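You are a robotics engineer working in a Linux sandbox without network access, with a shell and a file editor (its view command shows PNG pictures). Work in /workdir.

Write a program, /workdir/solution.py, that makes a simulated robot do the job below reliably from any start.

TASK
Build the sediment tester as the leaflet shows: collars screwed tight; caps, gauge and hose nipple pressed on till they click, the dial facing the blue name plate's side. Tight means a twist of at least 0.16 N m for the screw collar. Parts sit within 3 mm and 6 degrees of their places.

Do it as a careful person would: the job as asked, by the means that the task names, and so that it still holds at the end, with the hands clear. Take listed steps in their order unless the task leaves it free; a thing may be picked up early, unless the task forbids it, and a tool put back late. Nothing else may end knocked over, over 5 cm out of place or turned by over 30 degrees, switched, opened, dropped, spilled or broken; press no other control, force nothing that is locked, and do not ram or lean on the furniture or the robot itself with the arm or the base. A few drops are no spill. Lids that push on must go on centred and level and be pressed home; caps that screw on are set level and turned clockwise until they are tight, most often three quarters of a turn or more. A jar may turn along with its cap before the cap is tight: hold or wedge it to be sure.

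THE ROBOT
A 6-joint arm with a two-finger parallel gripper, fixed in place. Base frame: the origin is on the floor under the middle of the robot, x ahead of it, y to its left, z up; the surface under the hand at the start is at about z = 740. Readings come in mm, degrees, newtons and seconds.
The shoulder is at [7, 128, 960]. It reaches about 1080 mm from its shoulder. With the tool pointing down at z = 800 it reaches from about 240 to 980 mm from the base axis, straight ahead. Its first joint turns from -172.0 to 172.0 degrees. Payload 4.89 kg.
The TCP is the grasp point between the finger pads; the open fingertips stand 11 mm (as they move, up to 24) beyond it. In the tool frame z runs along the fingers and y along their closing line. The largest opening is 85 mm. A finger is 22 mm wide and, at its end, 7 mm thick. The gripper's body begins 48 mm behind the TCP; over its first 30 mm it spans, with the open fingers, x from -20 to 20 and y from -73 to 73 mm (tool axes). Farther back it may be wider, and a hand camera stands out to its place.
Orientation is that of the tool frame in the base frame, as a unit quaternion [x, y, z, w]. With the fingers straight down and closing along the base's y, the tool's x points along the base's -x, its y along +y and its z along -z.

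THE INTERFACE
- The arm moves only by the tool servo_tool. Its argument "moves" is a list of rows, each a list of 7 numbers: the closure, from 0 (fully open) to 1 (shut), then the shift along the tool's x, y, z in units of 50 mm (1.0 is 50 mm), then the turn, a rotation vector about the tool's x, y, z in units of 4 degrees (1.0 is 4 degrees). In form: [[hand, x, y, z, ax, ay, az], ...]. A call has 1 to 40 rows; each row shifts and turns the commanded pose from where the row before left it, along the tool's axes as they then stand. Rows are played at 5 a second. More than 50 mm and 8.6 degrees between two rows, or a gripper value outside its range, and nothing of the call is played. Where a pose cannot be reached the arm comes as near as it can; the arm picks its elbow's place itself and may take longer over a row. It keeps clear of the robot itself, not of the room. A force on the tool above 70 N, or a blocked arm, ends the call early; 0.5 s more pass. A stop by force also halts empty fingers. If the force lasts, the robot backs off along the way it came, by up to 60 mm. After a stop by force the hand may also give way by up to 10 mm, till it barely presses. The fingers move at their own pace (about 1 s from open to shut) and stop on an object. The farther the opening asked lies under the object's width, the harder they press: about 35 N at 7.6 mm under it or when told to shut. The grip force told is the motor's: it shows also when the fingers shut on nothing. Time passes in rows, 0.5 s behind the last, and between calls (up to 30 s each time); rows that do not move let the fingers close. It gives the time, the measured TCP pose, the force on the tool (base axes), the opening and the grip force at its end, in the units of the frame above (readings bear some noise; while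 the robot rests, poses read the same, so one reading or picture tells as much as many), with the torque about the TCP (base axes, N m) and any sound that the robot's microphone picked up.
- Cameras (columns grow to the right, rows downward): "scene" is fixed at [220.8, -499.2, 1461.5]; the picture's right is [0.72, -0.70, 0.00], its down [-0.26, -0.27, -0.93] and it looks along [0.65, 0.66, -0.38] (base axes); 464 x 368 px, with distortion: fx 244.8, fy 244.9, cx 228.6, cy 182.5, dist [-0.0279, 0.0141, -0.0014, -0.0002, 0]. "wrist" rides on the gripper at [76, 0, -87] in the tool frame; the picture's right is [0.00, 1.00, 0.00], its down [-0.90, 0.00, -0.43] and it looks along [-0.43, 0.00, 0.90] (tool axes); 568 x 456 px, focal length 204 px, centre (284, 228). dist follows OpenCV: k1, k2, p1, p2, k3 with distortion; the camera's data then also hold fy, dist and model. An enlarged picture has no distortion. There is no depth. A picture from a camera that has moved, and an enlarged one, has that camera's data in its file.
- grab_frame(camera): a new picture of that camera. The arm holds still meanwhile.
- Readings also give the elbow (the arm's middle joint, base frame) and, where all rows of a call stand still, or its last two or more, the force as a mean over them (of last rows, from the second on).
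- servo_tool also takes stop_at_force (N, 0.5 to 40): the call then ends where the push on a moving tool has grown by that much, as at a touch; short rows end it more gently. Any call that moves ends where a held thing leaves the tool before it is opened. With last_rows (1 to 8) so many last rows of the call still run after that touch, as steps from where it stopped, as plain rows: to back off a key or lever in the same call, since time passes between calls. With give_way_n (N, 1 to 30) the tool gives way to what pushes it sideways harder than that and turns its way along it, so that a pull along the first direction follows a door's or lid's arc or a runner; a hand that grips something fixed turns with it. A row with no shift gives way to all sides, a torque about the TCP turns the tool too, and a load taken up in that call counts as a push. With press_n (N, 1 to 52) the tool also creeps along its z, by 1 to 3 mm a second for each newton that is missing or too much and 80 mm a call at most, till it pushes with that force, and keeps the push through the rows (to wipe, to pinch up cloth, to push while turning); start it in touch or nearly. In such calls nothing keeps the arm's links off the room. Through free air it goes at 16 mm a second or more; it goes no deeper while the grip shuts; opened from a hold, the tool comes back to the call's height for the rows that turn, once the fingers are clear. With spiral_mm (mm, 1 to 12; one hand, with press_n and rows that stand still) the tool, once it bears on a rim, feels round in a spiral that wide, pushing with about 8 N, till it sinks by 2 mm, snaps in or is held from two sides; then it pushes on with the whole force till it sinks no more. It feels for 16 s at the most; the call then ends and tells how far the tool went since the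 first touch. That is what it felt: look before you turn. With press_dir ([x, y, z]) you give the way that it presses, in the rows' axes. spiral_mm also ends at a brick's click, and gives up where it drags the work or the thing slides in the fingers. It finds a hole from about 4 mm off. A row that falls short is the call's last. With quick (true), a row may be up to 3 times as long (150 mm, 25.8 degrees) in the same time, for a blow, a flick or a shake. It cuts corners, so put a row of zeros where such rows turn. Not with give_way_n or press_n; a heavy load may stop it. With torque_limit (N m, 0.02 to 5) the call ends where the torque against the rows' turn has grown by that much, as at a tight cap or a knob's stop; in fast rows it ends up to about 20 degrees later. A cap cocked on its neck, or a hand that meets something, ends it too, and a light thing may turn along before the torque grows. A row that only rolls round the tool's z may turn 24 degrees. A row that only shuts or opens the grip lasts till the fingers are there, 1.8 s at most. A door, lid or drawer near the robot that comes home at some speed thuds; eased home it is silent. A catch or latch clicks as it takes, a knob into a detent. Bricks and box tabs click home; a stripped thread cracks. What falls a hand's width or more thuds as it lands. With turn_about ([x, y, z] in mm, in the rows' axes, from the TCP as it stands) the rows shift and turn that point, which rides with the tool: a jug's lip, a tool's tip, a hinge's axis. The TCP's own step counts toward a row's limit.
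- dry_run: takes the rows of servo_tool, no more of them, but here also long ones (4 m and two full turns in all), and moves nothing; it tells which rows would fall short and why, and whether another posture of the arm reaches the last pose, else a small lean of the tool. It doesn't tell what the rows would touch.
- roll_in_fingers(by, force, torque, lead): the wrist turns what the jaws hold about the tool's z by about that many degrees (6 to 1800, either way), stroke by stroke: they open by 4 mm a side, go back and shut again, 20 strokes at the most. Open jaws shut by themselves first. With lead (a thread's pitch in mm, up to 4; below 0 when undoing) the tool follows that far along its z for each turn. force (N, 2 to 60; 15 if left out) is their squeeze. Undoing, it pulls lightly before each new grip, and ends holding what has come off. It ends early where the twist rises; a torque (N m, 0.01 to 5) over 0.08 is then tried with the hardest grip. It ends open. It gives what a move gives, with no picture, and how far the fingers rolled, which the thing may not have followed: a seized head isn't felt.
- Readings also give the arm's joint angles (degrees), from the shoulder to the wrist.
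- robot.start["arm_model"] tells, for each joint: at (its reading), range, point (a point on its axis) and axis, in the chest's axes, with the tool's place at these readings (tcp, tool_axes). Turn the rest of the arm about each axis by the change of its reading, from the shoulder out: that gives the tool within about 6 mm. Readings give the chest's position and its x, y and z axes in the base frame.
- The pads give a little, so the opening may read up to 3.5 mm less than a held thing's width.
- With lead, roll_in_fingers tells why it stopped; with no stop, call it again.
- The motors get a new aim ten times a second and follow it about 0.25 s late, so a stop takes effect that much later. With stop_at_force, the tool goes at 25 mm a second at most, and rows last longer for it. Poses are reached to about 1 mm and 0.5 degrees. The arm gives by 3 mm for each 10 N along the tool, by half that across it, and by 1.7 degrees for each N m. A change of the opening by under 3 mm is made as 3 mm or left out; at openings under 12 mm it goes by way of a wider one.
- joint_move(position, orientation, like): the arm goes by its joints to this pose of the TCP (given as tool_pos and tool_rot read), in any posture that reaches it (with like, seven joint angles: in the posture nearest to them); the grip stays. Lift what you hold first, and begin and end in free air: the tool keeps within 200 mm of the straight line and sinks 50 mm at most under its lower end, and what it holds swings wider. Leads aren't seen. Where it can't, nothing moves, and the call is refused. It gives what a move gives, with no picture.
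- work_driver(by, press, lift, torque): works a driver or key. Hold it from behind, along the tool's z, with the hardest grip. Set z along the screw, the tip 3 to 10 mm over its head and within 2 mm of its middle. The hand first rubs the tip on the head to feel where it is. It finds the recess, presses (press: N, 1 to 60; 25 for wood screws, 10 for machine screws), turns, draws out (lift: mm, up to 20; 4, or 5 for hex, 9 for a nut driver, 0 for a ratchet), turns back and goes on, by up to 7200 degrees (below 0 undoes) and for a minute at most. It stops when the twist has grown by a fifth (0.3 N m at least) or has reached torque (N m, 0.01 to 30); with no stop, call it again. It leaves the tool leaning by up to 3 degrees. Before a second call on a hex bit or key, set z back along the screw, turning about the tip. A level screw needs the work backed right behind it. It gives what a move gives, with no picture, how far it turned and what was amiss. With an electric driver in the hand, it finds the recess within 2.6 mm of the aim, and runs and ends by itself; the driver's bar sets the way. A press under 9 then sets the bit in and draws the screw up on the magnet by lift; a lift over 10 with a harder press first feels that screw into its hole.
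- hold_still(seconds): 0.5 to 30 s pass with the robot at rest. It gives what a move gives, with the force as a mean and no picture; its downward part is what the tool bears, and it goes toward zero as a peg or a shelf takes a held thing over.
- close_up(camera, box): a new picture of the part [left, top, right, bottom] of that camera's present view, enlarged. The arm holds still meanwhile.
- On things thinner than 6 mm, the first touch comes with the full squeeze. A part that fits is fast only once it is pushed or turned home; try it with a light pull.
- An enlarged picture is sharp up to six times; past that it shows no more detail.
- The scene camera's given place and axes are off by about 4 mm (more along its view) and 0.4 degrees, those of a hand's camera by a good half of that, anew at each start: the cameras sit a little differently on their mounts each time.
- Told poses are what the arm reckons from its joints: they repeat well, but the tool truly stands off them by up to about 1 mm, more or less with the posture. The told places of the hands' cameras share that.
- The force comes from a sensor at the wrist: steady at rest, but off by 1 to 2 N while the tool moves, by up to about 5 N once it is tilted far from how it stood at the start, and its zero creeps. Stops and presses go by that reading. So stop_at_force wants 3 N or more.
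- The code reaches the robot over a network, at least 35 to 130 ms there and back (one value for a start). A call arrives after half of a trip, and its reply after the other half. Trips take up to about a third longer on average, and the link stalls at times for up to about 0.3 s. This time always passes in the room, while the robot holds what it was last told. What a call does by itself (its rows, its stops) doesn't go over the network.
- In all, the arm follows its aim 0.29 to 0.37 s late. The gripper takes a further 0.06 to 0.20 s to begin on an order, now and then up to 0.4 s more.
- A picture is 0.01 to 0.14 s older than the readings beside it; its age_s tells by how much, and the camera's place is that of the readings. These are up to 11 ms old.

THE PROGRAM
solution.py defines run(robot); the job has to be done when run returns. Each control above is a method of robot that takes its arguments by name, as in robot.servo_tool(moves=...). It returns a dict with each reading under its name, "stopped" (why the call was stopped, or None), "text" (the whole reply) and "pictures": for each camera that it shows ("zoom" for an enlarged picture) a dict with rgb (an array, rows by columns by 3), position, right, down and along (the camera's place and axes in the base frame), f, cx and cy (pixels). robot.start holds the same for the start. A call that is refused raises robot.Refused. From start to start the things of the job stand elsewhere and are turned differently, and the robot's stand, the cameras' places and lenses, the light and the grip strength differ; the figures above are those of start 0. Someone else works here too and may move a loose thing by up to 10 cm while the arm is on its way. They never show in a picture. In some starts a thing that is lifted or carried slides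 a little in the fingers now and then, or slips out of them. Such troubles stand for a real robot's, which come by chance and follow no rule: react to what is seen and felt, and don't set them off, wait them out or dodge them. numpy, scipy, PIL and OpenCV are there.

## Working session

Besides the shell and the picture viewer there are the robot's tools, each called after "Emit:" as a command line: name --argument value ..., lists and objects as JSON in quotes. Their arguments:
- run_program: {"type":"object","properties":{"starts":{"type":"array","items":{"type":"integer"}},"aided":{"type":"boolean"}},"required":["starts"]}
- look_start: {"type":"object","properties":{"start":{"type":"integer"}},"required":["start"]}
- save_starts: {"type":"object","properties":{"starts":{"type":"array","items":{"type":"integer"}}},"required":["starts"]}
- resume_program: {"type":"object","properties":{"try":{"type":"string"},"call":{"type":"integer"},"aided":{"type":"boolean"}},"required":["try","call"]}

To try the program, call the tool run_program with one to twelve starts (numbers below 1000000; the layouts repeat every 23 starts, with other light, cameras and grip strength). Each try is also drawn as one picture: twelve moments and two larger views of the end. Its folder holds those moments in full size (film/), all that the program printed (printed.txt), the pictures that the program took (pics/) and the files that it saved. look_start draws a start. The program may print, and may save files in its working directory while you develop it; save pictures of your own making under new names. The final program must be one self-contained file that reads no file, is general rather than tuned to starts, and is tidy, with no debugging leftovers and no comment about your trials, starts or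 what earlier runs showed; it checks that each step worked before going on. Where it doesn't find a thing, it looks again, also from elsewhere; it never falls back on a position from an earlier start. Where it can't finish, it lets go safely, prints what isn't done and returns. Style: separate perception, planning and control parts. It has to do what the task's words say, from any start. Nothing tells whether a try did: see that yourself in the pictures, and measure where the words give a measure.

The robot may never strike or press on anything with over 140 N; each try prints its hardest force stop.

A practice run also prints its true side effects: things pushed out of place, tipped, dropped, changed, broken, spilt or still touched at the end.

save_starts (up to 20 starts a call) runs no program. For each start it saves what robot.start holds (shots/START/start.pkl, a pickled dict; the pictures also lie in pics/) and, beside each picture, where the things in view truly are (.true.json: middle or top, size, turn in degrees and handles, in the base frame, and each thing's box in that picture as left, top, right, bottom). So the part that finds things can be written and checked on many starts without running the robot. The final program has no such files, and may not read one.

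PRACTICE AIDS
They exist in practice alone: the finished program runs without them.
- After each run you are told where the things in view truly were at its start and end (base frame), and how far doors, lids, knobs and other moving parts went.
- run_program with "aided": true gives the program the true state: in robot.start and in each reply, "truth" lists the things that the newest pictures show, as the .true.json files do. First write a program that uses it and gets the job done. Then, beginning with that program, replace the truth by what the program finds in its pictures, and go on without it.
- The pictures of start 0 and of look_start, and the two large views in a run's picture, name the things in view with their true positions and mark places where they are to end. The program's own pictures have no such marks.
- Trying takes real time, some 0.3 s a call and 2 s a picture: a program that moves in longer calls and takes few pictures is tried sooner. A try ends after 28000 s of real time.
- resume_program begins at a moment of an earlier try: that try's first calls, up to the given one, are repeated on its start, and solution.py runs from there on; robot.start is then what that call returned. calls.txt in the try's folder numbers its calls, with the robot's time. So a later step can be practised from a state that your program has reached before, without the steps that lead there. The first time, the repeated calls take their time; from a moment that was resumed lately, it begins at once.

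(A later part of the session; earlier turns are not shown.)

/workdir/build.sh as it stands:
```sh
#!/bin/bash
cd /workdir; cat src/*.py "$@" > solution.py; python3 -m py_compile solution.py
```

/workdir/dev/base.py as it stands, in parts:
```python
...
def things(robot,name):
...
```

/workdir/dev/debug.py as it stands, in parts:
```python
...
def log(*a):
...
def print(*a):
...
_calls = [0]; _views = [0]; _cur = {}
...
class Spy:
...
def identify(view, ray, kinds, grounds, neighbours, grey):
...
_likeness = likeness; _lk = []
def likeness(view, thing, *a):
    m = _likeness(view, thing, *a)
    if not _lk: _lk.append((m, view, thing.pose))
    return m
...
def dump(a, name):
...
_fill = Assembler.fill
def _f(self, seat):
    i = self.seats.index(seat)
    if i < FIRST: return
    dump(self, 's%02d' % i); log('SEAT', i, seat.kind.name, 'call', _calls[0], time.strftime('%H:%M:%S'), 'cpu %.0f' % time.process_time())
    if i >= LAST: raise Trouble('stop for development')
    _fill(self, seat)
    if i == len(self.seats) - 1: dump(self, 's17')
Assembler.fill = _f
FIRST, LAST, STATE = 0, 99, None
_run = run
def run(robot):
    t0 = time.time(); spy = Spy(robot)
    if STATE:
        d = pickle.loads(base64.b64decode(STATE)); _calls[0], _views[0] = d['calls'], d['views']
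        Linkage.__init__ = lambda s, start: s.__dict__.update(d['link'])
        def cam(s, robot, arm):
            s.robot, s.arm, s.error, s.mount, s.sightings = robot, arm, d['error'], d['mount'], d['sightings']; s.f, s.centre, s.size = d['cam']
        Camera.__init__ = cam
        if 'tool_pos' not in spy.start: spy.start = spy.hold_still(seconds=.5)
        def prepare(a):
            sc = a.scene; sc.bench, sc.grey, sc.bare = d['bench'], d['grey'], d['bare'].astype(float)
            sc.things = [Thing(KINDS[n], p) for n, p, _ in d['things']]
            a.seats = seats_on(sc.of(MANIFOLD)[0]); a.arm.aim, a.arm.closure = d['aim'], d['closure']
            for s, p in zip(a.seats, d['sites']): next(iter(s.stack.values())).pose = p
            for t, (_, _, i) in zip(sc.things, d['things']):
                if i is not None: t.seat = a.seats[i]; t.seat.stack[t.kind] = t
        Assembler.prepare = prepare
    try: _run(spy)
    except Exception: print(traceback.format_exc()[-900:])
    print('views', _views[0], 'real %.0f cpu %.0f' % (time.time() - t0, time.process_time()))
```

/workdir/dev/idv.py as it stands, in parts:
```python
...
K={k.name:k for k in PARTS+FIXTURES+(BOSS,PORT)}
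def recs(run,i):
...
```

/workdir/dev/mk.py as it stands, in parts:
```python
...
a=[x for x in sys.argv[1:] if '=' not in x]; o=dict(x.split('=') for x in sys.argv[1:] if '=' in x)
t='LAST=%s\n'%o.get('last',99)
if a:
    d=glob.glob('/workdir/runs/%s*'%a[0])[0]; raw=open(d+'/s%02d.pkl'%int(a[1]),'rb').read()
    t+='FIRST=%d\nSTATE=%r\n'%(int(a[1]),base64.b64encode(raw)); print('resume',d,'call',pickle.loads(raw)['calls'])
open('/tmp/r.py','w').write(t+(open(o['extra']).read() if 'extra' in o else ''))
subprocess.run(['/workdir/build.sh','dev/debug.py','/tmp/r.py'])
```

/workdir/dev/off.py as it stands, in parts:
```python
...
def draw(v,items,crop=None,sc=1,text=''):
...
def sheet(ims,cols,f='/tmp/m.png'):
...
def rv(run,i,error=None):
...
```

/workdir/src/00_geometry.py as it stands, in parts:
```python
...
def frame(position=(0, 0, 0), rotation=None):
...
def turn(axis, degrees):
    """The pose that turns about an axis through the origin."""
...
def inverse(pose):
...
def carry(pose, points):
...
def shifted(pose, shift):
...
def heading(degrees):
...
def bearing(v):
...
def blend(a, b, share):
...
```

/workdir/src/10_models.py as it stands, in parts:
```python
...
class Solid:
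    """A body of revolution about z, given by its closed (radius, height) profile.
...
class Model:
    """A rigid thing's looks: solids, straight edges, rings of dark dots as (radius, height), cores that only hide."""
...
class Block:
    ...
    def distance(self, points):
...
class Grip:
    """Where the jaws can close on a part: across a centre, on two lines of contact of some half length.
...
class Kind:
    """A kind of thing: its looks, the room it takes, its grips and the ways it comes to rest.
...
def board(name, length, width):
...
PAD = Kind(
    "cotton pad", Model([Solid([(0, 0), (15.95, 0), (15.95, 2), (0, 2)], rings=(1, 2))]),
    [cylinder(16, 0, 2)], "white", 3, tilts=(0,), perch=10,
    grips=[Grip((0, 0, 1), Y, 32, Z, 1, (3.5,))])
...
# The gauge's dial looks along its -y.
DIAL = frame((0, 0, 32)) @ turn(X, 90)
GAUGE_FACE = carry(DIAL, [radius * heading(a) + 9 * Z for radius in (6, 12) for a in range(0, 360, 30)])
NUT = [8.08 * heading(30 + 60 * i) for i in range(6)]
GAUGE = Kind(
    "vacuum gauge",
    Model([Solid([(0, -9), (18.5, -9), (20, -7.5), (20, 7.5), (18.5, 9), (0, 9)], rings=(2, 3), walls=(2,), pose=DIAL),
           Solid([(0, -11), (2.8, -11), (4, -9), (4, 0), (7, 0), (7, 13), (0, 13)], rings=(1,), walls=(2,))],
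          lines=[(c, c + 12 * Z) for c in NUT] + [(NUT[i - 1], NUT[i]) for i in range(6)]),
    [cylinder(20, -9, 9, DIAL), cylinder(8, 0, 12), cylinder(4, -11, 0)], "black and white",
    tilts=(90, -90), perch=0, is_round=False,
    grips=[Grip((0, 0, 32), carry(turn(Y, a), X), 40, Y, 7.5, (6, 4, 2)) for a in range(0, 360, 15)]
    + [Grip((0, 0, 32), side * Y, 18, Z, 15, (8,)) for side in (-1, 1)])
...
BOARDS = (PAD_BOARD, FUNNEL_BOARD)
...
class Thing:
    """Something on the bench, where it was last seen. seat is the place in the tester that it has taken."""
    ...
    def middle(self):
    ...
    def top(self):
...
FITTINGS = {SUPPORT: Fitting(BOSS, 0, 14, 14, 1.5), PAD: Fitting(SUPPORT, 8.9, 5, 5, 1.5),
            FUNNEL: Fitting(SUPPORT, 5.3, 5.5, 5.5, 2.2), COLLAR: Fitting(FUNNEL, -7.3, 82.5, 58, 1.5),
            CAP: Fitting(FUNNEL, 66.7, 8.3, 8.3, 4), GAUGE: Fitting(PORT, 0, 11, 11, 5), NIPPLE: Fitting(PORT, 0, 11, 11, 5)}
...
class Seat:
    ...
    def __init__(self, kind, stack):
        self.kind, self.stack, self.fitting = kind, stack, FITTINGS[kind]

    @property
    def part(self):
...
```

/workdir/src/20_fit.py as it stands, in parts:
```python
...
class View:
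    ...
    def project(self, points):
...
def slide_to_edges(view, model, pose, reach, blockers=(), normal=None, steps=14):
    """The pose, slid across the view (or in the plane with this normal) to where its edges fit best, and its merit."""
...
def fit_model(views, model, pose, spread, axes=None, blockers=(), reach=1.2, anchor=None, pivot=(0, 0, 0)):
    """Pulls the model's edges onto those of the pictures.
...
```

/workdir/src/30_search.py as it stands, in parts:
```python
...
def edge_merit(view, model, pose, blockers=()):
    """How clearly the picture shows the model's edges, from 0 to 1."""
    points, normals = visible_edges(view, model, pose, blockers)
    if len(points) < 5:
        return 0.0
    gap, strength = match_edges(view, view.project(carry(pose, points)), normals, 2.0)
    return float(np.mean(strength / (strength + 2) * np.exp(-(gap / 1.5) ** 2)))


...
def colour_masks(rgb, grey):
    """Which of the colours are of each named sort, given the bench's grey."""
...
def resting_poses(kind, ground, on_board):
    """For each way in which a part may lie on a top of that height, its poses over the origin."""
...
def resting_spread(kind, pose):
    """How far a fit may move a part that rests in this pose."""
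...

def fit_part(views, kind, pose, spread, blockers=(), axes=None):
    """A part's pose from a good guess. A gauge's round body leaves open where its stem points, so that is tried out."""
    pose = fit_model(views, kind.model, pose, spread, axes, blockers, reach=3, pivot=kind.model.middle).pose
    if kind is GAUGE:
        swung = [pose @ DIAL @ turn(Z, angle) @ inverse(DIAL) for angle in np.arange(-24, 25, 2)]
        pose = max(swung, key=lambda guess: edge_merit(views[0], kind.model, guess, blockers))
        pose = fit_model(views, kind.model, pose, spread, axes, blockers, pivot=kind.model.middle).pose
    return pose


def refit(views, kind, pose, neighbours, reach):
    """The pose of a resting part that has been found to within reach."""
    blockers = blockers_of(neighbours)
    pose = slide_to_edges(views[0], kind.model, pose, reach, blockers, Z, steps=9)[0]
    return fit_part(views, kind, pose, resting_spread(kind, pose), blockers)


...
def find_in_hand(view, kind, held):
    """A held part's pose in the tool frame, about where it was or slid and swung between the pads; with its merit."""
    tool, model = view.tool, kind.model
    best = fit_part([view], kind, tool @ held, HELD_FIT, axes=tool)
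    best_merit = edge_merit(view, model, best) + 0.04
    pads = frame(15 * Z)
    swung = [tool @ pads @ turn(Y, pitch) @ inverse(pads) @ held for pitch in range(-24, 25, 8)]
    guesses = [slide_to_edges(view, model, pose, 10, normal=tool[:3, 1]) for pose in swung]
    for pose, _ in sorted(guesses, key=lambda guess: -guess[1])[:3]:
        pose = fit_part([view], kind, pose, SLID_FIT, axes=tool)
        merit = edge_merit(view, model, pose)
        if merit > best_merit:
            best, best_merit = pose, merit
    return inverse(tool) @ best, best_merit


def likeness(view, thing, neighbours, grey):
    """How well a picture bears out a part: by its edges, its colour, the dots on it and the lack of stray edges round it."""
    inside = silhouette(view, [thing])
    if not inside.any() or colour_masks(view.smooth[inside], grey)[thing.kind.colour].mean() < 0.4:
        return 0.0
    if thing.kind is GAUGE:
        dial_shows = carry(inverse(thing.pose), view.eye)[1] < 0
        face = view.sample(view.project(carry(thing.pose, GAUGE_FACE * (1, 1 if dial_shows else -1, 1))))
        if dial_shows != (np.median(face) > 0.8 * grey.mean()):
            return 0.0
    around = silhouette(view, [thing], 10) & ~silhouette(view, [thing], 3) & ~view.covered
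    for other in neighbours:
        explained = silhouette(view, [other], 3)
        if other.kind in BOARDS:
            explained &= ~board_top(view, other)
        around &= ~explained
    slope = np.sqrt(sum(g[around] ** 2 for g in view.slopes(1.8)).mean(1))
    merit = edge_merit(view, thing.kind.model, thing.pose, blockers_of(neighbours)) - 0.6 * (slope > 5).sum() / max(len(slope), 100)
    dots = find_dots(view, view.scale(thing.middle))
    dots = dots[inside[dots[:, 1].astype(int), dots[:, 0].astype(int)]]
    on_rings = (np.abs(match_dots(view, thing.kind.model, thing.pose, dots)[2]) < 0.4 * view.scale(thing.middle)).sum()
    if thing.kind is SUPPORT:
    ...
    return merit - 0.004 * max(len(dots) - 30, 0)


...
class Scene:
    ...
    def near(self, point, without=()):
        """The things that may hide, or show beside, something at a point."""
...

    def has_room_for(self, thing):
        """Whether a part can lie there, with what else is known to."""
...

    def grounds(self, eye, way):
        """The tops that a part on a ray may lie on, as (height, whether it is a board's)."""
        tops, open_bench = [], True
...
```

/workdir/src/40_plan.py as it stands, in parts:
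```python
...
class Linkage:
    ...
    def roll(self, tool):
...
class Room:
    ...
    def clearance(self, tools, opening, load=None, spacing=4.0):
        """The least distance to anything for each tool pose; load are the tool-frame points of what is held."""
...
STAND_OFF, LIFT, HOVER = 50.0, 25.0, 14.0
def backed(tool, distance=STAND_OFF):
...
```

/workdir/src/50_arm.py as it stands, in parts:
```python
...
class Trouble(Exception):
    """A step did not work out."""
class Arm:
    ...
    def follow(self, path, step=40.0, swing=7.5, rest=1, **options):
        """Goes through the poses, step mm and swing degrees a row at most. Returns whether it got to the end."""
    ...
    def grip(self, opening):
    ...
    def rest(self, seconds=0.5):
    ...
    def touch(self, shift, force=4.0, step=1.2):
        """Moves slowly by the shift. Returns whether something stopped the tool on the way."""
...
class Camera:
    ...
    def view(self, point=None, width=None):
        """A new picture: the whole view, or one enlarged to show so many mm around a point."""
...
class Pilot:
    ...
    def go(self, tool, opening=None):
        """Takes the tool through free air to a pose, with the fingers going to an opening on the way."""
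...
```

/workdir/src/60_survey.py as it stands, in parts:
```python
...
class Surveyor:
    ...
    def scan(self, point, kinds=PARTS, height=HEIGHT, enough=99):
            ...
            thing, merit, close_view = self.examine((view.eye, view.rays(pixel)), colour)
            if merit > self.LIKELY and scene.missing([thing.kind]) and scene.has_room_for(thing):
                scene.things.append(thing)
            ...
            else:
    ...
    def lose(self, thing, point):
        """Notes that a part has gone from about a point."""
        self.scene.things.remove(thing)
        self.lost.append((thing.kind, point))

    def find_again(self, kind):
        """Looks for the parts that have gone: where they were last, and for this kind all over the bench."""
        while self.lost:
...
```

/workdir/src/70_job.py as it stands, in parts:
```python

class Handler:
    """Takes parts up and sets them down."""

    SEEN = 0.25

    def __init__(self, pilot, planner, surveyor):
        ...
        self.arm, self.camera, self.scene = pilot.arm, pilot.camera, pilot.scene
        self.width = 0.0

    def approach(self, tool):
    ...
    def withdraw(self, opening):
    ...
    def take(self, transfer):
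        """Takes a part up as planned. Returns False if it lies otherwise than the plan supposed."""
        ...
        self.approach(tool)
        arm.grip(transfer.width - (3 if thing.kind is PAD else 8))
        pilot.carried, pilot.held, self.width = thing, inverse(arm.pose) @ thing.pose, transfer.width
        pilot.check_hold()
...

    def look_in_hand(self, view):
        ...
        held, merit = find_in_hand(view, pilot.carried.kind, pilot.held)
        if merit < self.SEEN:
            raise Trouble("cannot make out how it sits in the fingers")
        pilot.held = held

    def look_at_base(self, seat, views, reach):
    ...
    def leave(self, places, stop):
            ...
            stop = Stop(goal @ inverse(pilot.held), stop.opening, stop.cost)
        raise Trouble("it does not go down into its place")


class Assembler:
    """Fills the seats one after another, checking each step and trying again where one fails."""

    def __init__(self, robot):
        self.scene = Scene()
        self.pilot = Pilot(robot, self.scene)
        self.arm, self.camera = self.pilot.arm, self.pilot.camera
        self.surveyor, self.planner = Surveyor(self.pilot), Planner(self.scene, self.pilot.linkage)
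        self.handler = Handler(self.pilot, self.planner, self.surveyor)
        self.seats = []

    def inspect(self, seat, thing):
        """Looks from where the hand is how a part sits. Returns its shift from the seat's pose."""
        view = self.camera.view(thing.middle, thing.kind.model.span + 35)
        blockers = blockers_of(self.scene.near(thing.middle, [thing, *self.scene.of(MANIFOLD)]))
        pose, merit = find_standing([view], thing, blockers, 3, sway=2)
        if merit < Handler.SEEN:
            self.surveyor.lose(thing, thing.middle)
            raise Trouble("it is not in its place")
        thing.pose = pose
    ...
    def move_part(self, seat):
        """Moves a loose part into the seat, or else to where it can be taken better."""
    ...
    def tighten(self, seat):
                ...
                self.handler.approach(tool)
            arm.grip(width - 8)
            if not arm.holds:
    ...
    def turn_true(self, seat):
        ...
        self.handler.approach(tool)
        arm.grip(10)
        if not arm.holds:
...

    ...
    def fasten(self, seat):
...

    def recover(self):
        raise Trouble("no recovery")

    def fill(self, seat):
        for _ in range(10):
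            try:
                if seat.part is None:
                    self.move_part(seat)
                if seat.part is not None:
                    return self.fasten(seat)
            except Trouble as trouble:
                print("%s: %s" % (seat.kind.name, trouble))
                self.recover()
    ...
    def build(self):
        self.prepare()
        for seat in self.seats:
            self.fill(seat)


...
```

```bash
cd /workdir && awk '/^CAL/{f=1} /^SEAT 0/{f=0} f' runs/024_start1/log.txt | grep -v '^   ' | cut -c1-150; python3 dev/idv.py 024:67,68,69,70,71,73,75,76 size=280
```

```text
CAL 7 [ 2.36 -0.38  0.26] [-0.28  0.05  0.04] [373.29 458.7  769.68] 0.6297014678806861
IDENT v21 dust cap [472.5 461.2 765.7] tilt 0 dir -0 merit 0.71 0.7s
IDENT v22 dust cap [424.9 509.7 765.8] tilt 0 dir -0 merit 0.69 0.7s
IDENT v23 dust cap [377.1 558.2 765.8] tilt 0 dir 0 merit 0.57 0.7s
IDENT v24 pad support [570.7 468.  751.7] tilt 45 dir -38 merit 0.88 2.9s
IDENT v25 pad support [538.  569.4 751.6] tilt 45 dir 20 merit 0.55 6.0s
IDENT v26 cotton pad [373.6 459.1 770.9] tilt 0 dir 0 merit 0.92 3.7s
IDENT v27 cotton pad [421.2 410.7 770.9] tilt 0 dir 0 merit 0.92 3.8s
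IDENT v28 pad support [513.5 659.  752. ] tilt 0 dir -0 merit 0.99 2.4s
IDENT v29 vacuum gauge [559.2 475.2 748.7] tilt 90 dir -89 merit 0.24 6.4s
IDENT v30 cotton pad [325.9 507.5 770.9] tilt 0 dir 0 merit 0.85 3.9s
IDENT v31 pad support [530.8 577.3 751.6] tilt 45 dir -89 merit 0.27 2.4s
IDENT v32 vacuum gauge [346.4 464.1 768.8] tilt 90 dir 114 merit 0.16 6.2s
IDENT v33 pad support [538.1 568.9 751.6] tilt 45 dir 20 merit 0.91 2.8s
IDENT v35 screw collar [993.7 -24.1 773.5] tilt 0 dir 0 merit 0.73 0.8s
IDENT v36 filter funnel [924.1 147.1 797.1] tilt 0 dir -0 merit 0.79 0.8s
IDENT v37 filter funnel [1044.6   26.9  797.2] tilt 0 dir -0 merit 0.72 1.3s
IDENT v38 filter funnel [984.4  87.1 797.1] tilt 0 dir -0 merit 0.76 1.5s
IDENT v39 screw collar [933.3  36.  773.6] tilt 0 dir -0 merit 0.74 0.8s
IDENT v40 screw collar [873.1  96.1 773.6] tilt 0 dir -0 merit 0.74 0.9s
IDENT v41 hose nipple [827.9 -35.  748.7] tilt 91 dir 146 merit 0.57 2.5s
IDENT v42 vacuum gauge [773.3   5.8 748.5] tilt 89 dir 102 merit 0.55 2.4s
IDENT v43 hose nipple [827.3 -34.7 748.6] tilt 90 dir 146 merit 0.53 2.9s
IDENT v44 vacuum gauge [781.4  19.2 748.3] tilt 88 dir -168 merit 0.53 2.8s
IDENT v46 vacuum gauge [773.3   6.2 748.6] tilt 86 dir 103 merit 0.57 2.2s
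IDENT v47 vacuum gauge [781.8  16.3 748.3] tilt 88 dir 176 merit 0.51 2.7s
IDENT v49 pad support [721.2 521.8 751.6] tilt 45 dir 34 merit 0.12 1.9s
IDENT v50 pad support [532.8 566.6 758.7] tilt 93 dir -136 merit 0.48 2.6s
IDENT v51 pad support [570.7 467.9 751.6] tilt 45 dir -38 merit 0.77 5.7s
IDENT v53 pad support [513.6 658.5 752. ] tilt 0 dir -0 merit 1.07 2.7s
IDENT v54 vacuum gauge [316.9 511.6 748.7] tilt 90 dir -54 merit 0.34 5.5s
IDENT v55 cotton pad [324.6 798.5 740.7] tilt 0 dir -0 merit 0.15 2.3s
IDENT v57 cotton pad [138.6 299.3 740.7] tilt 0 dir 0 merit 0.18 1.8s
IDENT v58 vacuum gauge [187.3 229.5 748.7] tilt 90 dir 40 merit 0.18 1.5s
IDENT v59 pad support [180.6 257.3 751.6] tilt 43 dir 111 merit 0.16 1.8s
IDENT v61 pad support [565.2 471.  751.6] tilt 44 dir -46 merit 0.25 2.8s
IDENT v62 vacuum gauge [427.6 407.1 748.7] tilt 89 dir 132 merit 0.45 2.5s
IDENT v63 cotton pad [420.9 410.3 770.9] tilt 0 dir -0 merit 0.76 4.1s
IDENT v65 vacuum gauge [773.    5.8 748.5] tilt 91 dir 102 merit 0.54 2.3s
IDENT v66 vacuum gauge [772.4   5.8 748.6] tilt 92 dir 100 merit 0.55 2.7s
```

View /tmp/m.png

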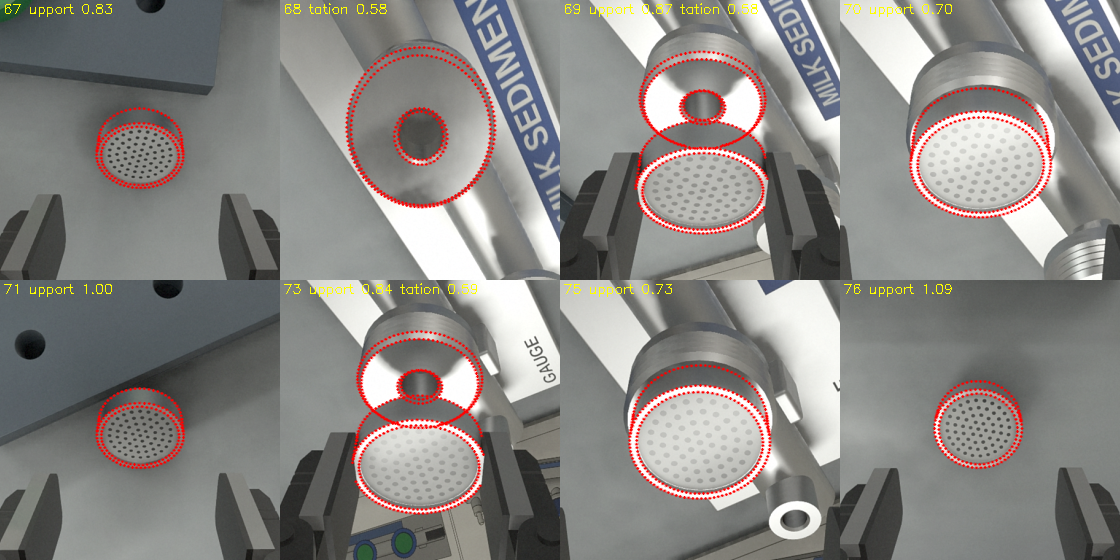

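```bash
cd /workdir
python3 - <<'EOF'
def sub(f,a,b,n=1):
    s=open(f).read(); assert s.count(a)>=1,(f,a); open(f,'w').write(s.replace(a,b) if n==0 else s.replace(a,b,n))
f='src/10_models.py'
sub(f,'''GAUGE = Kind(
    "vacuum gauge",
    Model([Solid([(0, -9), (18.5, -9), (20, -7.5), (20, 7.5), (18.5, 9), (0, 9)], rings=(2, 3), walls=(2,), pose=DIAL),
           Solid([(0, -11), (2.8, -11), (4, -9), (4, 0), (7, 0), (7, 13), (0, 13)], rings=(1,), walls=(2,))],
          lines=[(c, c + 12 * Z) for c in NUT] + [(NUT[i - 1], NUT[i]) for i in range(6)]),
''','''CASE = Solid([(0, -9), (18.5, -9), (20, -7.5), (20, 7.5), (18.5, 9), (0, 9)], rings=(2, 3), walls=(2,), pose=DIAL)
STEM = Model([Solid([(0, -11), (2.8, -11), (4, -9), (4, 0), (7, 0), (7, 13), (0, 13)], rings=(1,), walls=(2,))],
             [(c, c + 12 * Z) for c in NUT] + [(NUT[i - 1], NUT[i]) for i in range(6)], cores=[CASE])
GAUGE = Kind(
    "vacuum gauge", Model([CASE] + STEM.solids, STEM.lines),
''')
sub(f,'''        self.kind, self.stack, self.fitting = kind, stack, FITTINGS[kind]
''','''        self.kind, self.stack, self.fitting = kind, stack, FITTINGS[kind]
        self.done, self.tries = False, 0
''')
f='src/30_search.py'
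sub(f,"return float(np.mean(strength / (strength + 2) * np.exp(-(gap / 1.5) ** 2)))","return float(np.sum(strength / (strength + 2) * np.exp(-(gap / 1.5) ** 2))) / max(len(gap), 15)")
sub(f,'''def fit_part(views, kind, pose, spread, blockers=(), axes=None):''','''def fit_part(views, kind, pose, spread, blockers=(), axes=None, swing=24):''')
sub(f,'''        swung = [pose @ DIAL @ turn(Z, angle) @ inverse(DIAL) for angle in np.arange(-24, 25, 2)]
        pose = max(swung, key=lambda guess: edge_merit(views[0], kind.model, guess, blockers))
''','''        for angles in (np.arange(-swing, swing + 1, 3), np.arange(-2, 3)):
            swung = [pose @ DIAL @ turn(Z, angle) @ inverse(DIAL) for angle in angles]
            pose = max(swung, key=lambda guess: edge_merit(views[0], STEM, guess, blockers))
''')
sub(f,'''def refit(views, kind, pose, neighbours, reach):''','''def refit(views, kind, pose, neighbours, reach, swing=24):''')
sub(f,'''resting_spread(kind, pose), blockers)
''','''resting_spread(kind, pose), blockers, swing=swing)
''')
sub(f,'''            for pose, _ in sorted(guesses, key=lambda guess: -guess[1])[:3]:
                thing = Thing(kind, refit([view], kind, pose, neighbours, 3.5))
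''','''            for pose, _ in sorted(guesses, key=lambda guess: -guess[1])[:1 if kind is GAUGE else 3]:
                thing = Thing(kind, refit([view], kind, pose, neighbours, 3.5, swing=180))
''')
sub(f,'''def likeness(view''','''def has_room(thing, neighbours):
    """Whether a part can lie there beside its neighbours; an upright one may have its stem in a board."""
    core = carry(thing.pose, 0.3 * thing.kind.model.middle + 0.7 * thing.kind.model.skin[::3])
    solid = [other for other in neighbours
             if other.kind not in BOARDS or thing.tilt > 5 or thing.pose[2, 3] < other.top[2] - 3]
    return all(block.distance(core).min() > -1 for other in solid for block in other.blocks)


def likeness(view''')
sub(f,'''    if not inside.any() or colour_masks(view.smooth[inside], grey)[thing.kind.colour].mean() < 0.4:
        return 0.0
''','''    if not inside.any() or not has_room(thing, neighbours):
        return 0.0
    if colour_masks(view.smooth[inside], grey)[thing.kind.colour].mean() < 0.4:
        return 0.0
''')
s=open(f).read(); a=s.index('    def has_room_for'); b=s.index('    def grounds'); open(f,'w').write(s[:a]+s[b:])
sub('src/60_survey.py',"scene.has_room_for(thing)","has_room(thing, scene.near(thing.middle))")
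sub('src/60_survey.py','''        self.scene.things.remove(thing)
        self.lost''','''        self.scene.things.remove(thing)
        if thing.seat:
            del thing.seat.stack[thing.kind]
            thing.seat.done = False
        self.lost''')
f='src/70_job.py'
sub(f,"arm.grip(transfer.width - (3 if thing.kind is PAD else 8))","arm.grip(transfer.width - (3 if thing.kind is PAD else SQUEEZE))")
sub(f,"arm.grip(width - 8)","arm.grip(width - SQUEEZE)")
sub(f,"arm.grip(10)","arm.grip(18 - SQUEEZE)")
sub(f,'''

class Handler:''','''

SQUEEZE = 14.0


class Handler:''')
sub(f,"        self.width = 0.0\n","        self.transfer = None\n")
sub(f,"pilot.carried, pilot.held, self.width = thing, inverse(arm.pose) @ thing.pose, transfer.width","pilot.carried, pilot.held, self.transfer = thing, inverse(arm.pose) @ thing.pose, transfer")
sub(f,'''        if merit < self.SEEN:
            raise Trouble("cannot make out how it sits in the fingers")
        pilot.held = held
''','''        if merit > self.SEEN:
            pilot.held = held
''')
sub(f,'''        raise Trouble("it does not go down into its place")
''','''        raise Trouble("it does not go down into its place")

    def free_hand(self):
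        """After a step has failed: notes a part that slipped, puts back one that is still held, and backs away."""
        pilot, arm, thing = self.pilot, self.arm, self.pilot.carried
        arm.rest(1.0)
        if thing is not None and arm.holds:
            home = thing.pose @ inverse(pilot.held)
            arm.follow([shifted(arm.aim, LIFT * Z)], step=7)
            pilot.go(shifted(home, LIFT * Z))
            arm.touch(-(LIFT + 2) * Z)
            thing.pose = arm.pose @ pilot.held
            return self.withdraw(self.transfer.take.opening)
        if thing is not None:
            pilot.carried = None
            self.surveyor.lose(thing, carry(arm.pose @ pilot.held, thing.kind.model.middle))
        if arm.holds:
            arm.grip(arm.opening + 8)
        room = pilot.room()
        ways = [backed(arm.aim), shifted(arm.aim, STAND_OFF * Z)]
        arm.follow([ways[int(np.argmax(room.clearance([blend(arm.aim, way, 0.3) for way in ways], arm.opening)))]], step=13)
''')
s=open(f).read(); a=s.index('    def recover(self)'); b=s.index('    def prepare(')
s=s[:a]+'''    def fill(self, seat):
        """One more go at a seat."""
        if seat.part is None:
            self.move_part(seat)
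        if seat.part is not None:
            self.fasten(seat)
            seat.done = True

'''+s[b:]
s=s.replace('''        for seat in self.seats:
            self.fill(seat)
''','''        troubled = False
        while not all(seat.done for seat in self.seats):
            seat = next(seat for seat in self.seats if not seat.done)
            seat.tries += 1
            if seat.tries > 10:
                raise Trouble("cannot fit a %s" % seat.kind.name)
            try:
                if troubled:
                    self.handler.free_hand()
                troubled = False
                self.fill(seat)
            except Trouble as trouble:
                print("%s: %s" % (seat.kind.name, trouble))
                troubled = True
''')
open(f,'w').write(s)
f='dev/debug.py'
sub(f,'''    if i < FIRST: return
    dump(self, 's%02d' % i); log('SEAT', i, seat.kind.name, 'call', _calls[0], time.strftime('%H:%M:%S'), 'cpu %.0f' % time.process_time())
    if i >= LAST: raise Trouble('stop for development')
    _fill(self, seat)
    if i == len(self.seats) - 1: dump(self, 's17')
''','''    if seat.tries == 1: dump(self, 's%02d' % i)
    log('SEAT', i, seat.kind.name, 'try', seat.tries, 'call', _calls[0], time.strftime('%H:%M:%S'), 'cpu %.0f' % time.process_time())
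    if i >= LAST or seat.tries > TRIES: raise KeyError('stop for development')
    _fill(self, seat)
''')
sub(f,"FIRST, LAST, STATE = 0, 99, None","FIRST, LAST, TRIES, STATE = 0, 99, 99, None")
sub(f,"t.seat.stack[t.kind] = t\n","t.seat.stack[t.kind] = t; t.seat.done = True\n")
sub(f,"    except Exception: print(traceback.format_exc()[-900:])","    except Exception as e: print(e if 'for development' in str(e) else traceback.format_exc()[-900:])")
sub('dev/mk.py',"t='LAST=%s\\n'%o.get('last',99)","t='LAST=%s\\nTRIES=%s\\n'%(o.get('last',99),o.get('tries',99))")
EOF
cat > dev/reid.py <<'EOF'
"""reid.py RUN:ids : runs identify again on recorded views"""
import sys,time; sys.path.insert(0,'/workdir/dev')
from idv import *
for a in sys.argv[1:]:
    run,ids=a.split(':')
    for i in map(int,ids.split(',')):
        v=rv(run,i); r=[r for r in recs(run,i) if r['f']=='identify'][0]; t0=time.time()
        t,m=identify(v,r['ray'],[K[k] for k in r['kinds']],r['grounds'],[Thing(K[n],p) for n,p in r['near']],r['grey'])
        print(run,i,'was',r['kind'],'%.2f'%r['merit'],'now',*([t.kind.name,t.middle.round(1),'tilt %.0f dir %.0f m %.2f'%(t.tilt,bearing(t.pose[:3,2]),m)] if t else [None]),'%.1fs'%(time.time()-t0))
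EOF
python3 dev/reid.py 024:42,44,46,47,65,66,62,54,50,29,31,41; python3 dev/mk.py 024 2 tries=4
```

```text
024 42 was vacuum gauge 0.55 now pad support [771.  16. 752.] tilt 0 dir -104 m 0.47 2.4s
024 44 was vacuum gauge 0.53 now vacuum gauge [772.3   5.6 748.9] tilt 92 dir 100 m 0.54 2.3s
024 46 was vacuum gauge 0.57 now vacuum gauge [773.3   6.1 748.6] tilt 87 dir 103 m 0.54 1.8s
024 47 was vacuum gauge 0.51 now vacuum gauge [772.4   5.7 748.8] tilt 92 dir 100 m 0.55 2.3s
024 65 was vacuum gauge 0.54 now vacuum gauge [773.    5.8 748.5] tilt 91 dir 102 m 0.54 2.0s
024 66 was vacuum gauge 0.55 now vacuum gauge [772.3   5.8 748.8] tilt 92 dir 100 m 0.55 2.3s
024 62 was vacuum gauge 0.45 now None 2.0s
024 54 was vacuum gauge 0.34 now vacuum gauge [313.3 509.2 768.9] tilt 90 dir -28 m 0.22 4.7s
024 50 was pad support 0.48 now None 2.2s
024 29 was vacuum gauge 0.24 now pad support [551.  460.5 771.7] tilt 44 dir 168 m 0.19 4.9s
024 31 was pad support 0.27 now None 1.9s
024 41 was hose nipple 0.57 now hose nipple [827.9 -35.  748.7] tilt 91 dir 146 m 0.57 2.0s
resume /workdir/runs/024_start1 call 134
```

```bash
cd /workdir && sed -i 's/\[:1 if kind is GAUGE else 3\]/[:3]/' src/30_search.py && python3 dev/reid.py 024:42,44 && cat > /tmp/a.py <<'EOF'
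import sys; sys.path.insert(0,'/workdir/dev')
from idv import *
v=rv('024',42); r=recs('024',42)[0]; nb=[Thing(K[n],p) for n,p in r['near']]
eye,way=r['ray']
for g,ob in r['grounds']:
  for poses in resting_poses(GAUGE,g,ob)[:2]:
    gs=[]
    for pose in poses:
        middle=carry(pose,GAUGE.model.middle); pose=shifted(pose, eye + way * (middle[2] - eye[2]) / way[2] - middle)
        gs.append(slide_to_edges(v,GAUGE.model,pose,27,normal=Z))
    for pose,m in sorted(gs,key=lambda g:-g[1])[:3]:
        t=Thing(GAUGE,refit([v],GAUGE,pose,nb,3.5,swing=180))
        print(g,carry(pose,32*Z),round(m,2),carry(t.pose,32*Z),round(bearing(t.pose[:3,2])),has_room(t,nb),round(likeness(v,t,nb,r['grey']),2))
EOF
python3 /tmp/a.py
```

```text
024 42 was vacuum gauge 0.55 now vacuum gauge [773.3   5.7 748.5] tilt 90 dir 102 m 0.55 3.1s
024 44 was vacuum gauge 0.53 now vacuum gauge [772.3   5.6 748.9] tilt 92 dir 100 m 0.54 3.2s
739.6810200831283 [770.8   15.88 748.68] 0.55 [770.77  17.1  748.59] -180 False 0.0
739.6810200831283 [770.87  16.57 748.68] 0.54 [770.87  16.92 748.47] 102 True 0.55
739.6810200831283 [770.95  17.81 748.68] 0.52 [770.7   17.19 748.72] 179 True 0.55
739.6810200831283 [770.8   15.88 748.68] 0.55 [770.77  17.1  748.59] -180 False 0.0
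739.6810200831283 [770.87  16.57 748.68] 0.54 [770.87  16.92 748.47] 102 True 0.0
739.6810200831283 [770.56  16.61 748.68] 0.52 [770.77  17.24 748.8 ] 102 True 0.0
```

```bash
cd /workdir && sed -i 's/edge_merit(views\[0\], STEM, guess, blockers)/edge_merit(views[0], STEM, guess)/' src/30_search.py && cat >> /tmp/a.py <<'EOF'
for i in (42,44,46,47,65,66):
    v=rv('024',i); T=recs('024',i)[0]['pose']
    m=np.array([edge_merit(v,STEM,T@DIAL@turn(Z,a)@inverse(DIAL)) for a in range(0,360,2)]); b=m.argmax()
    print(i,m.max().round(2),round(bearing((T@DIAL@turn(Z,2*b)@inverse(DIAL))[:3,2])),np.roll(m,-b)[8:-8].max().round(2),np.roll(m,4-b)[:9])
EOF
python3 /tmp/a.py
```

```text
739.6810200831283 [770.8   15.88 748.68] 0.55 [770.86  17.03 748.6 ] 102 True 0.55
739.6810200831283 [770.87  16.57 748.68] 0.54 [770.87  16.92 748.47] 102 True 0.55
739.6810200831283 [770.95  17.81 748.68] 0.52 [770.79  17.26 748.88] 102 True 0.55
739.6810200831283 [770.8   15.88 748.68] 0.55 [770.86  17.03 748.6 ] 102 True 0.0
739.6810200831283 [770.87  16.57 748.68] 0.54 [770.87  16.92 748.47] 102 True 0.0
739.6810200831283 [770.56  16.61 748.68] 0.52 [770.77  17.24 748.8 ] 102 True 0.0
42 0.36 102 0.14 [0.12 0.14 0.1  0.19 0.36 0.2  0.09 0.12 0.14]
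44 0.29 102 0.17 [0.17 0.13 0.14 0.12 0.29 0.26 0.15 0.12 0.14]
46 0.49 103 0.16 [0.09 0.1  0.12 0.25 0.49 0.25 0.16 0.13 0.09]
47 0.31 100 0.2 [0.16 0.15 0.08 0.22 0.31 0.16 0.05 0.14 0.18]
65 0.34 102 0.17 [0.09 0.08 0.08 0.13 0.34 0.14 0.08 0.1  0.14]
66 0.31 100 0.19 [0.13 0.18 0.11 0.24 0.31 0.15 0.11 0.19 0.19]
```

```bash
cd /workdir && cat > /tmp/a.py <<'EOF'
import sys; sys.path.insert(0,'/workdir/dev')
from idv import *
ims=[]
for i in (42,46,66):
    v=rv('024',i); r=recs('024',i)[0]; T=refit([v],GAUGE,r['pose'],[],2)
    im=draw(v,[(GAUGE.model,T)],sc=3); u=(v.project(carry(T,6*Z))+.5)*3
    ims.append(cv2.getRectSubPix(im,(400,300),(float(u[0]),float(u[1]))))
sheet(ims,3)
EOF
python3 /tmp/a.py
```

```text
(no output)
```

View /tmp/m.png

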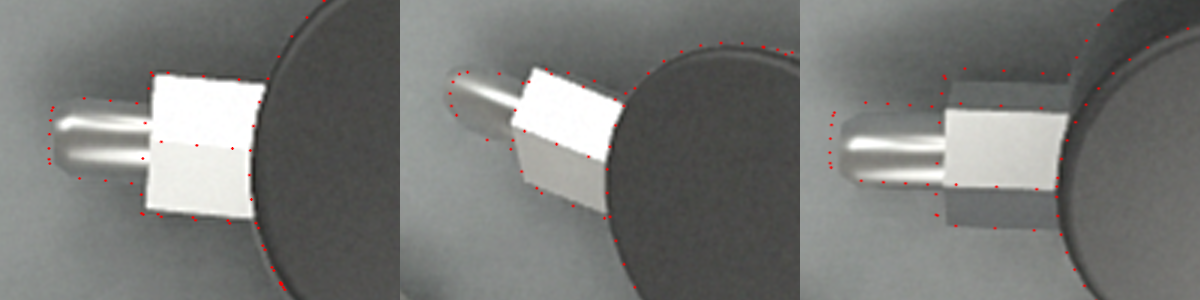

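```bash
cd /workdir && cat > /tmp/a.py <<'EOF'
import sys; sys.path.insert(0,'/workdir/dev')
from idv import *
vs=[rv('024',i) for i in (42,44,46,47,65,66)]
T0=refit(vs[:1],GAUGE,recs('024',42)[0]['pose'],[],2)
def model(R,h,c,n,z,L):
    D=frame((0,0,z))@turn(X,90)
    case=Solid([(0,-h),(R-1.5,-h),(R,-h+c),(R,h-c),(R-1.5,h),(0,h)],rings=(2,3),walls=(2,),pose=D)
    N=[n*heading(30+60*i) for i in range(6)]; a=n*.866
    return Model([case,Solid([(0,-L),(2.8,-L),(4,-L+1.2),(4,0),(a,0),(a,13),(0,13)],rings=(1,),walls=(2,))],[(c,c+12*Z) for c in N]+[(N[i-1],N[i]) for i in range(6)])
def score(p):
    m=model(*p); s=[]
    for v in vs:
        T=fit_model([v],m,T0,np.array([2,2,1,1,1,3]),reach=1.5,pivot=m.middle).pose
        s.append(edge_merit(v,m,T))
    return np.mean(s)
p=[20,9,1.5,8.08,32,11]; best=score(p); print(best)
for step in (.5,.25):
  for it in range(2):
    for k in range(6):
        for d in (step,-step):
            while True:
                q=list(p); q[k]+=d
                if q[2]<.1: break
                s=score(q)
                if s>best+.001: p,best=q,s
                else: break
    print(p,best)
EOF
python3 /tmp/a.py
```

```text
0.5446030055165453
[20, 9.5, 1.5, 7.58, 31.5, 11] 0.5988139838582502
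[19.5, 10.0, 1.5, 7.58, 31.5, 11] 0.6256563849625582
[19.75, 9.75, 1.5, 7.58, 31.5, 11] 0.6360794776809762
[19.75, 9.75, 1.5, 7.58, 31.5, 11] 0.6360794776809762
```

```bash
cd /workdir && python3 - <<'EOF'
def sub(f,a,b,n=1):
    s=open(f).read(); assert s.count(a)>=1,(f,a); open(f,'w').write(s.replace(a,b) if n==0 else s.replace(a,b,n))
f='src/10_models.py'
sub(f,'DIAL = frame((0, 0, 32))','DIAL = frame((0, 0, 31.7))')
sub(f,'8.08 * heading','7.5 * heading')
sub(f,'(18.5, -9), (20, -7.5), (20, 7.5), (18.5, 9)','(18.8, -9), (19.8, -8.2), (19.8, 8.2), (18.8, 9)')
sub(f,'(4, -9), (4, 0), (7, 0), (7, 13), (0, 13)','(4, -9.8), (4, 0), (6.5, 0), (6.5, 13), (0, 13)')
sub(f,'Grip((0, 0, 32),','Grip(DIAL[:3, 3],',0)
f='src/30_search.py'
sub(f,'''        for angles in (np.arange(-swing, swing + 1, 3), np.arange(-2, 3)):
            swung = [pose @ DIAL @ turn(Z, angle) @ inverse(DIAL) for angle in angles]
            pose = max(swung, key=lambda guess: edge_merit(views[0], STEM, guess))
''','''        swung = [pose @ DIAL @ turn(Z, angle) @ inverse(DIAL) for angle in range(-swing, swing + 1, 2)]
        pose = max(swung, key=lambda guess: edge_merit(views[0], STEM, guess))
''')
sub(f,"key=lambda guess: -guess[1])[:3]:\n                thing","key=lambda guess: -guess[1])[:1 if kind is GAUGE else 3]:\n                thing")
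EOF
python3 dev/reid.py 024:42,44,46,47,65,66; python3 dev/mk.py 024 2 tries=4
```

```text
024 42 was vacuum gauge 0.55 now vacuum gauge [773.1   5.8 748.5] tilt 88 dir 102 m 0.67 2.4s
024 44 was vacuum gauge 0.53 now vacuum gauge [772.6   5.7 748.6] tilt 91 dir 102 m 0.58 2.6s
024 46 was vacuum gauge 0.57 now vacuum gauge [773.4   6.1 748.5] tilt 87 dir 103 m 0.65 2.0s
024 47 was vacuum gauge 0.51 now vacuum gauge [772.7   5.9 748.5] tilt 91 dir 102 m 0.59 2.3s
024 65 was vacuum gauge 0.54 now vacuum gauge [773.    6.  748.5] tilt 90 dir 102 m 0.59 1.9s
024 66 was vacuum gauge 0.55 now vacuum gauge [772.7   6.  748.4] tilt 91 dir 102 m 0.61 2.4s
resume /workdir/runs/024_start1 call 134
```

Emit:
resume_program --try "024_start1" --call 134

```text
start 1: the program ran to its end; ended at 488 s after 104 calls; force stops 0; side effects: none; picture: runs/025_start1/film.png
truly, at the start (base frame, mm): tester manifold middle [728.0, 233.0, 780.0], turned -135.0 degrees; pad support middle [514.0, 658.0, 752.0], turned 3.0 degrees; cotton pad middle [327.0, 507.0, 771.0], turned -46.0 degrees; filter funnel middle [924.0, 146.0, 797.0], turned -45.0 degrees; pad support middle [539.0, 569.0, 752.0], turned 41.0 degrees; cotton pad middle [374.0, 459.0, 771.0], turned -46.0 degrees; filter funnel middle [984.0, 86.0, 797.0], turned -45.0 degrees; pad support middle [572.0, 467.0, 752.0], turned -117.0 degrees; cotton pad middle [422.0, 410.0, 771.0], turned -46.0 degrees; filter funnel middle [1044.0, 26.0, 797.0], turned -45.0 degrees; screw collar middle [873.0, 95.0, 774.0], turned -45.0 degrees; dust cap middle [378.0, 558.0, 766.0], turned -46.0 degrees; screw collar middle [933.0, 35.0, 774.0], turned -45.0 degrees; dust cap middle [426.0, 509.0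, 766.0], turned -46.0 degrees; screw collar middle [993.0, -25.0, 774.0], turned -45.0 degrees; dust cap middle [473.0, 461.0, 766.0], turned -46.0 degrees
truly, at the end (base frame, mm): tester manifold middle [728.0, 233.0, 780.0], turned -135.0 degrees; pad support middle [664.0, 170.0, 818.0], turned 45.0 degrees; cotton pad middle [792.0, 193.0, 741.0], turned -4.0 degrees; filter funnel middle [924.0, 146.0, 797.0], turned -45.0 degrees; pad support middle [793.0, 296.0, 818.0], turned 29.0 degrees; cotton pad middle [792.0, 297.0, 830.0], turned -115.0 degrees; filter funnel middle [984.0, 86.0, 797.0], turned -45.0 degrees; pad support middle [728.0, 233.0, 818.0], turned -61.0 degrees; cotton pad middle [728.0, 232.0, 830.0], turned -77.0 degrees; filter funnel middle [1044.0, 26.0, 797.0], turned -45.0 degrees; screw collar middle [873.0, 95.0, 774.0], turned -45.0 degrees; dust cap middle [378.0, 558.0, 766.0], turned -46.0 degrees; screw collar middle [933.0, 35.0, 774.0], turned -45.0 degrees; dust cap middle [426.0, 509.0, 766.0], turned -46.0 degrees; screw collar middle [993.0, -25.0, 774.0], turned -45.0 degrees; dust cap middle [473.0, 461.0, 766.0], turned -46.0 degrees
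#140 pad support: it is not in the fingers
#175 cotton pad: cannot make out the pad support
#227 cotton pad: it is not in the fingers
#232 cotton pad: none lies where it can be taken
#234 cotton pad: none lies where it can be taken
#236 cotton pad: none lies where it can be taken
#238 'stop for development'
#238 views 97 real 272 cpu 24
```

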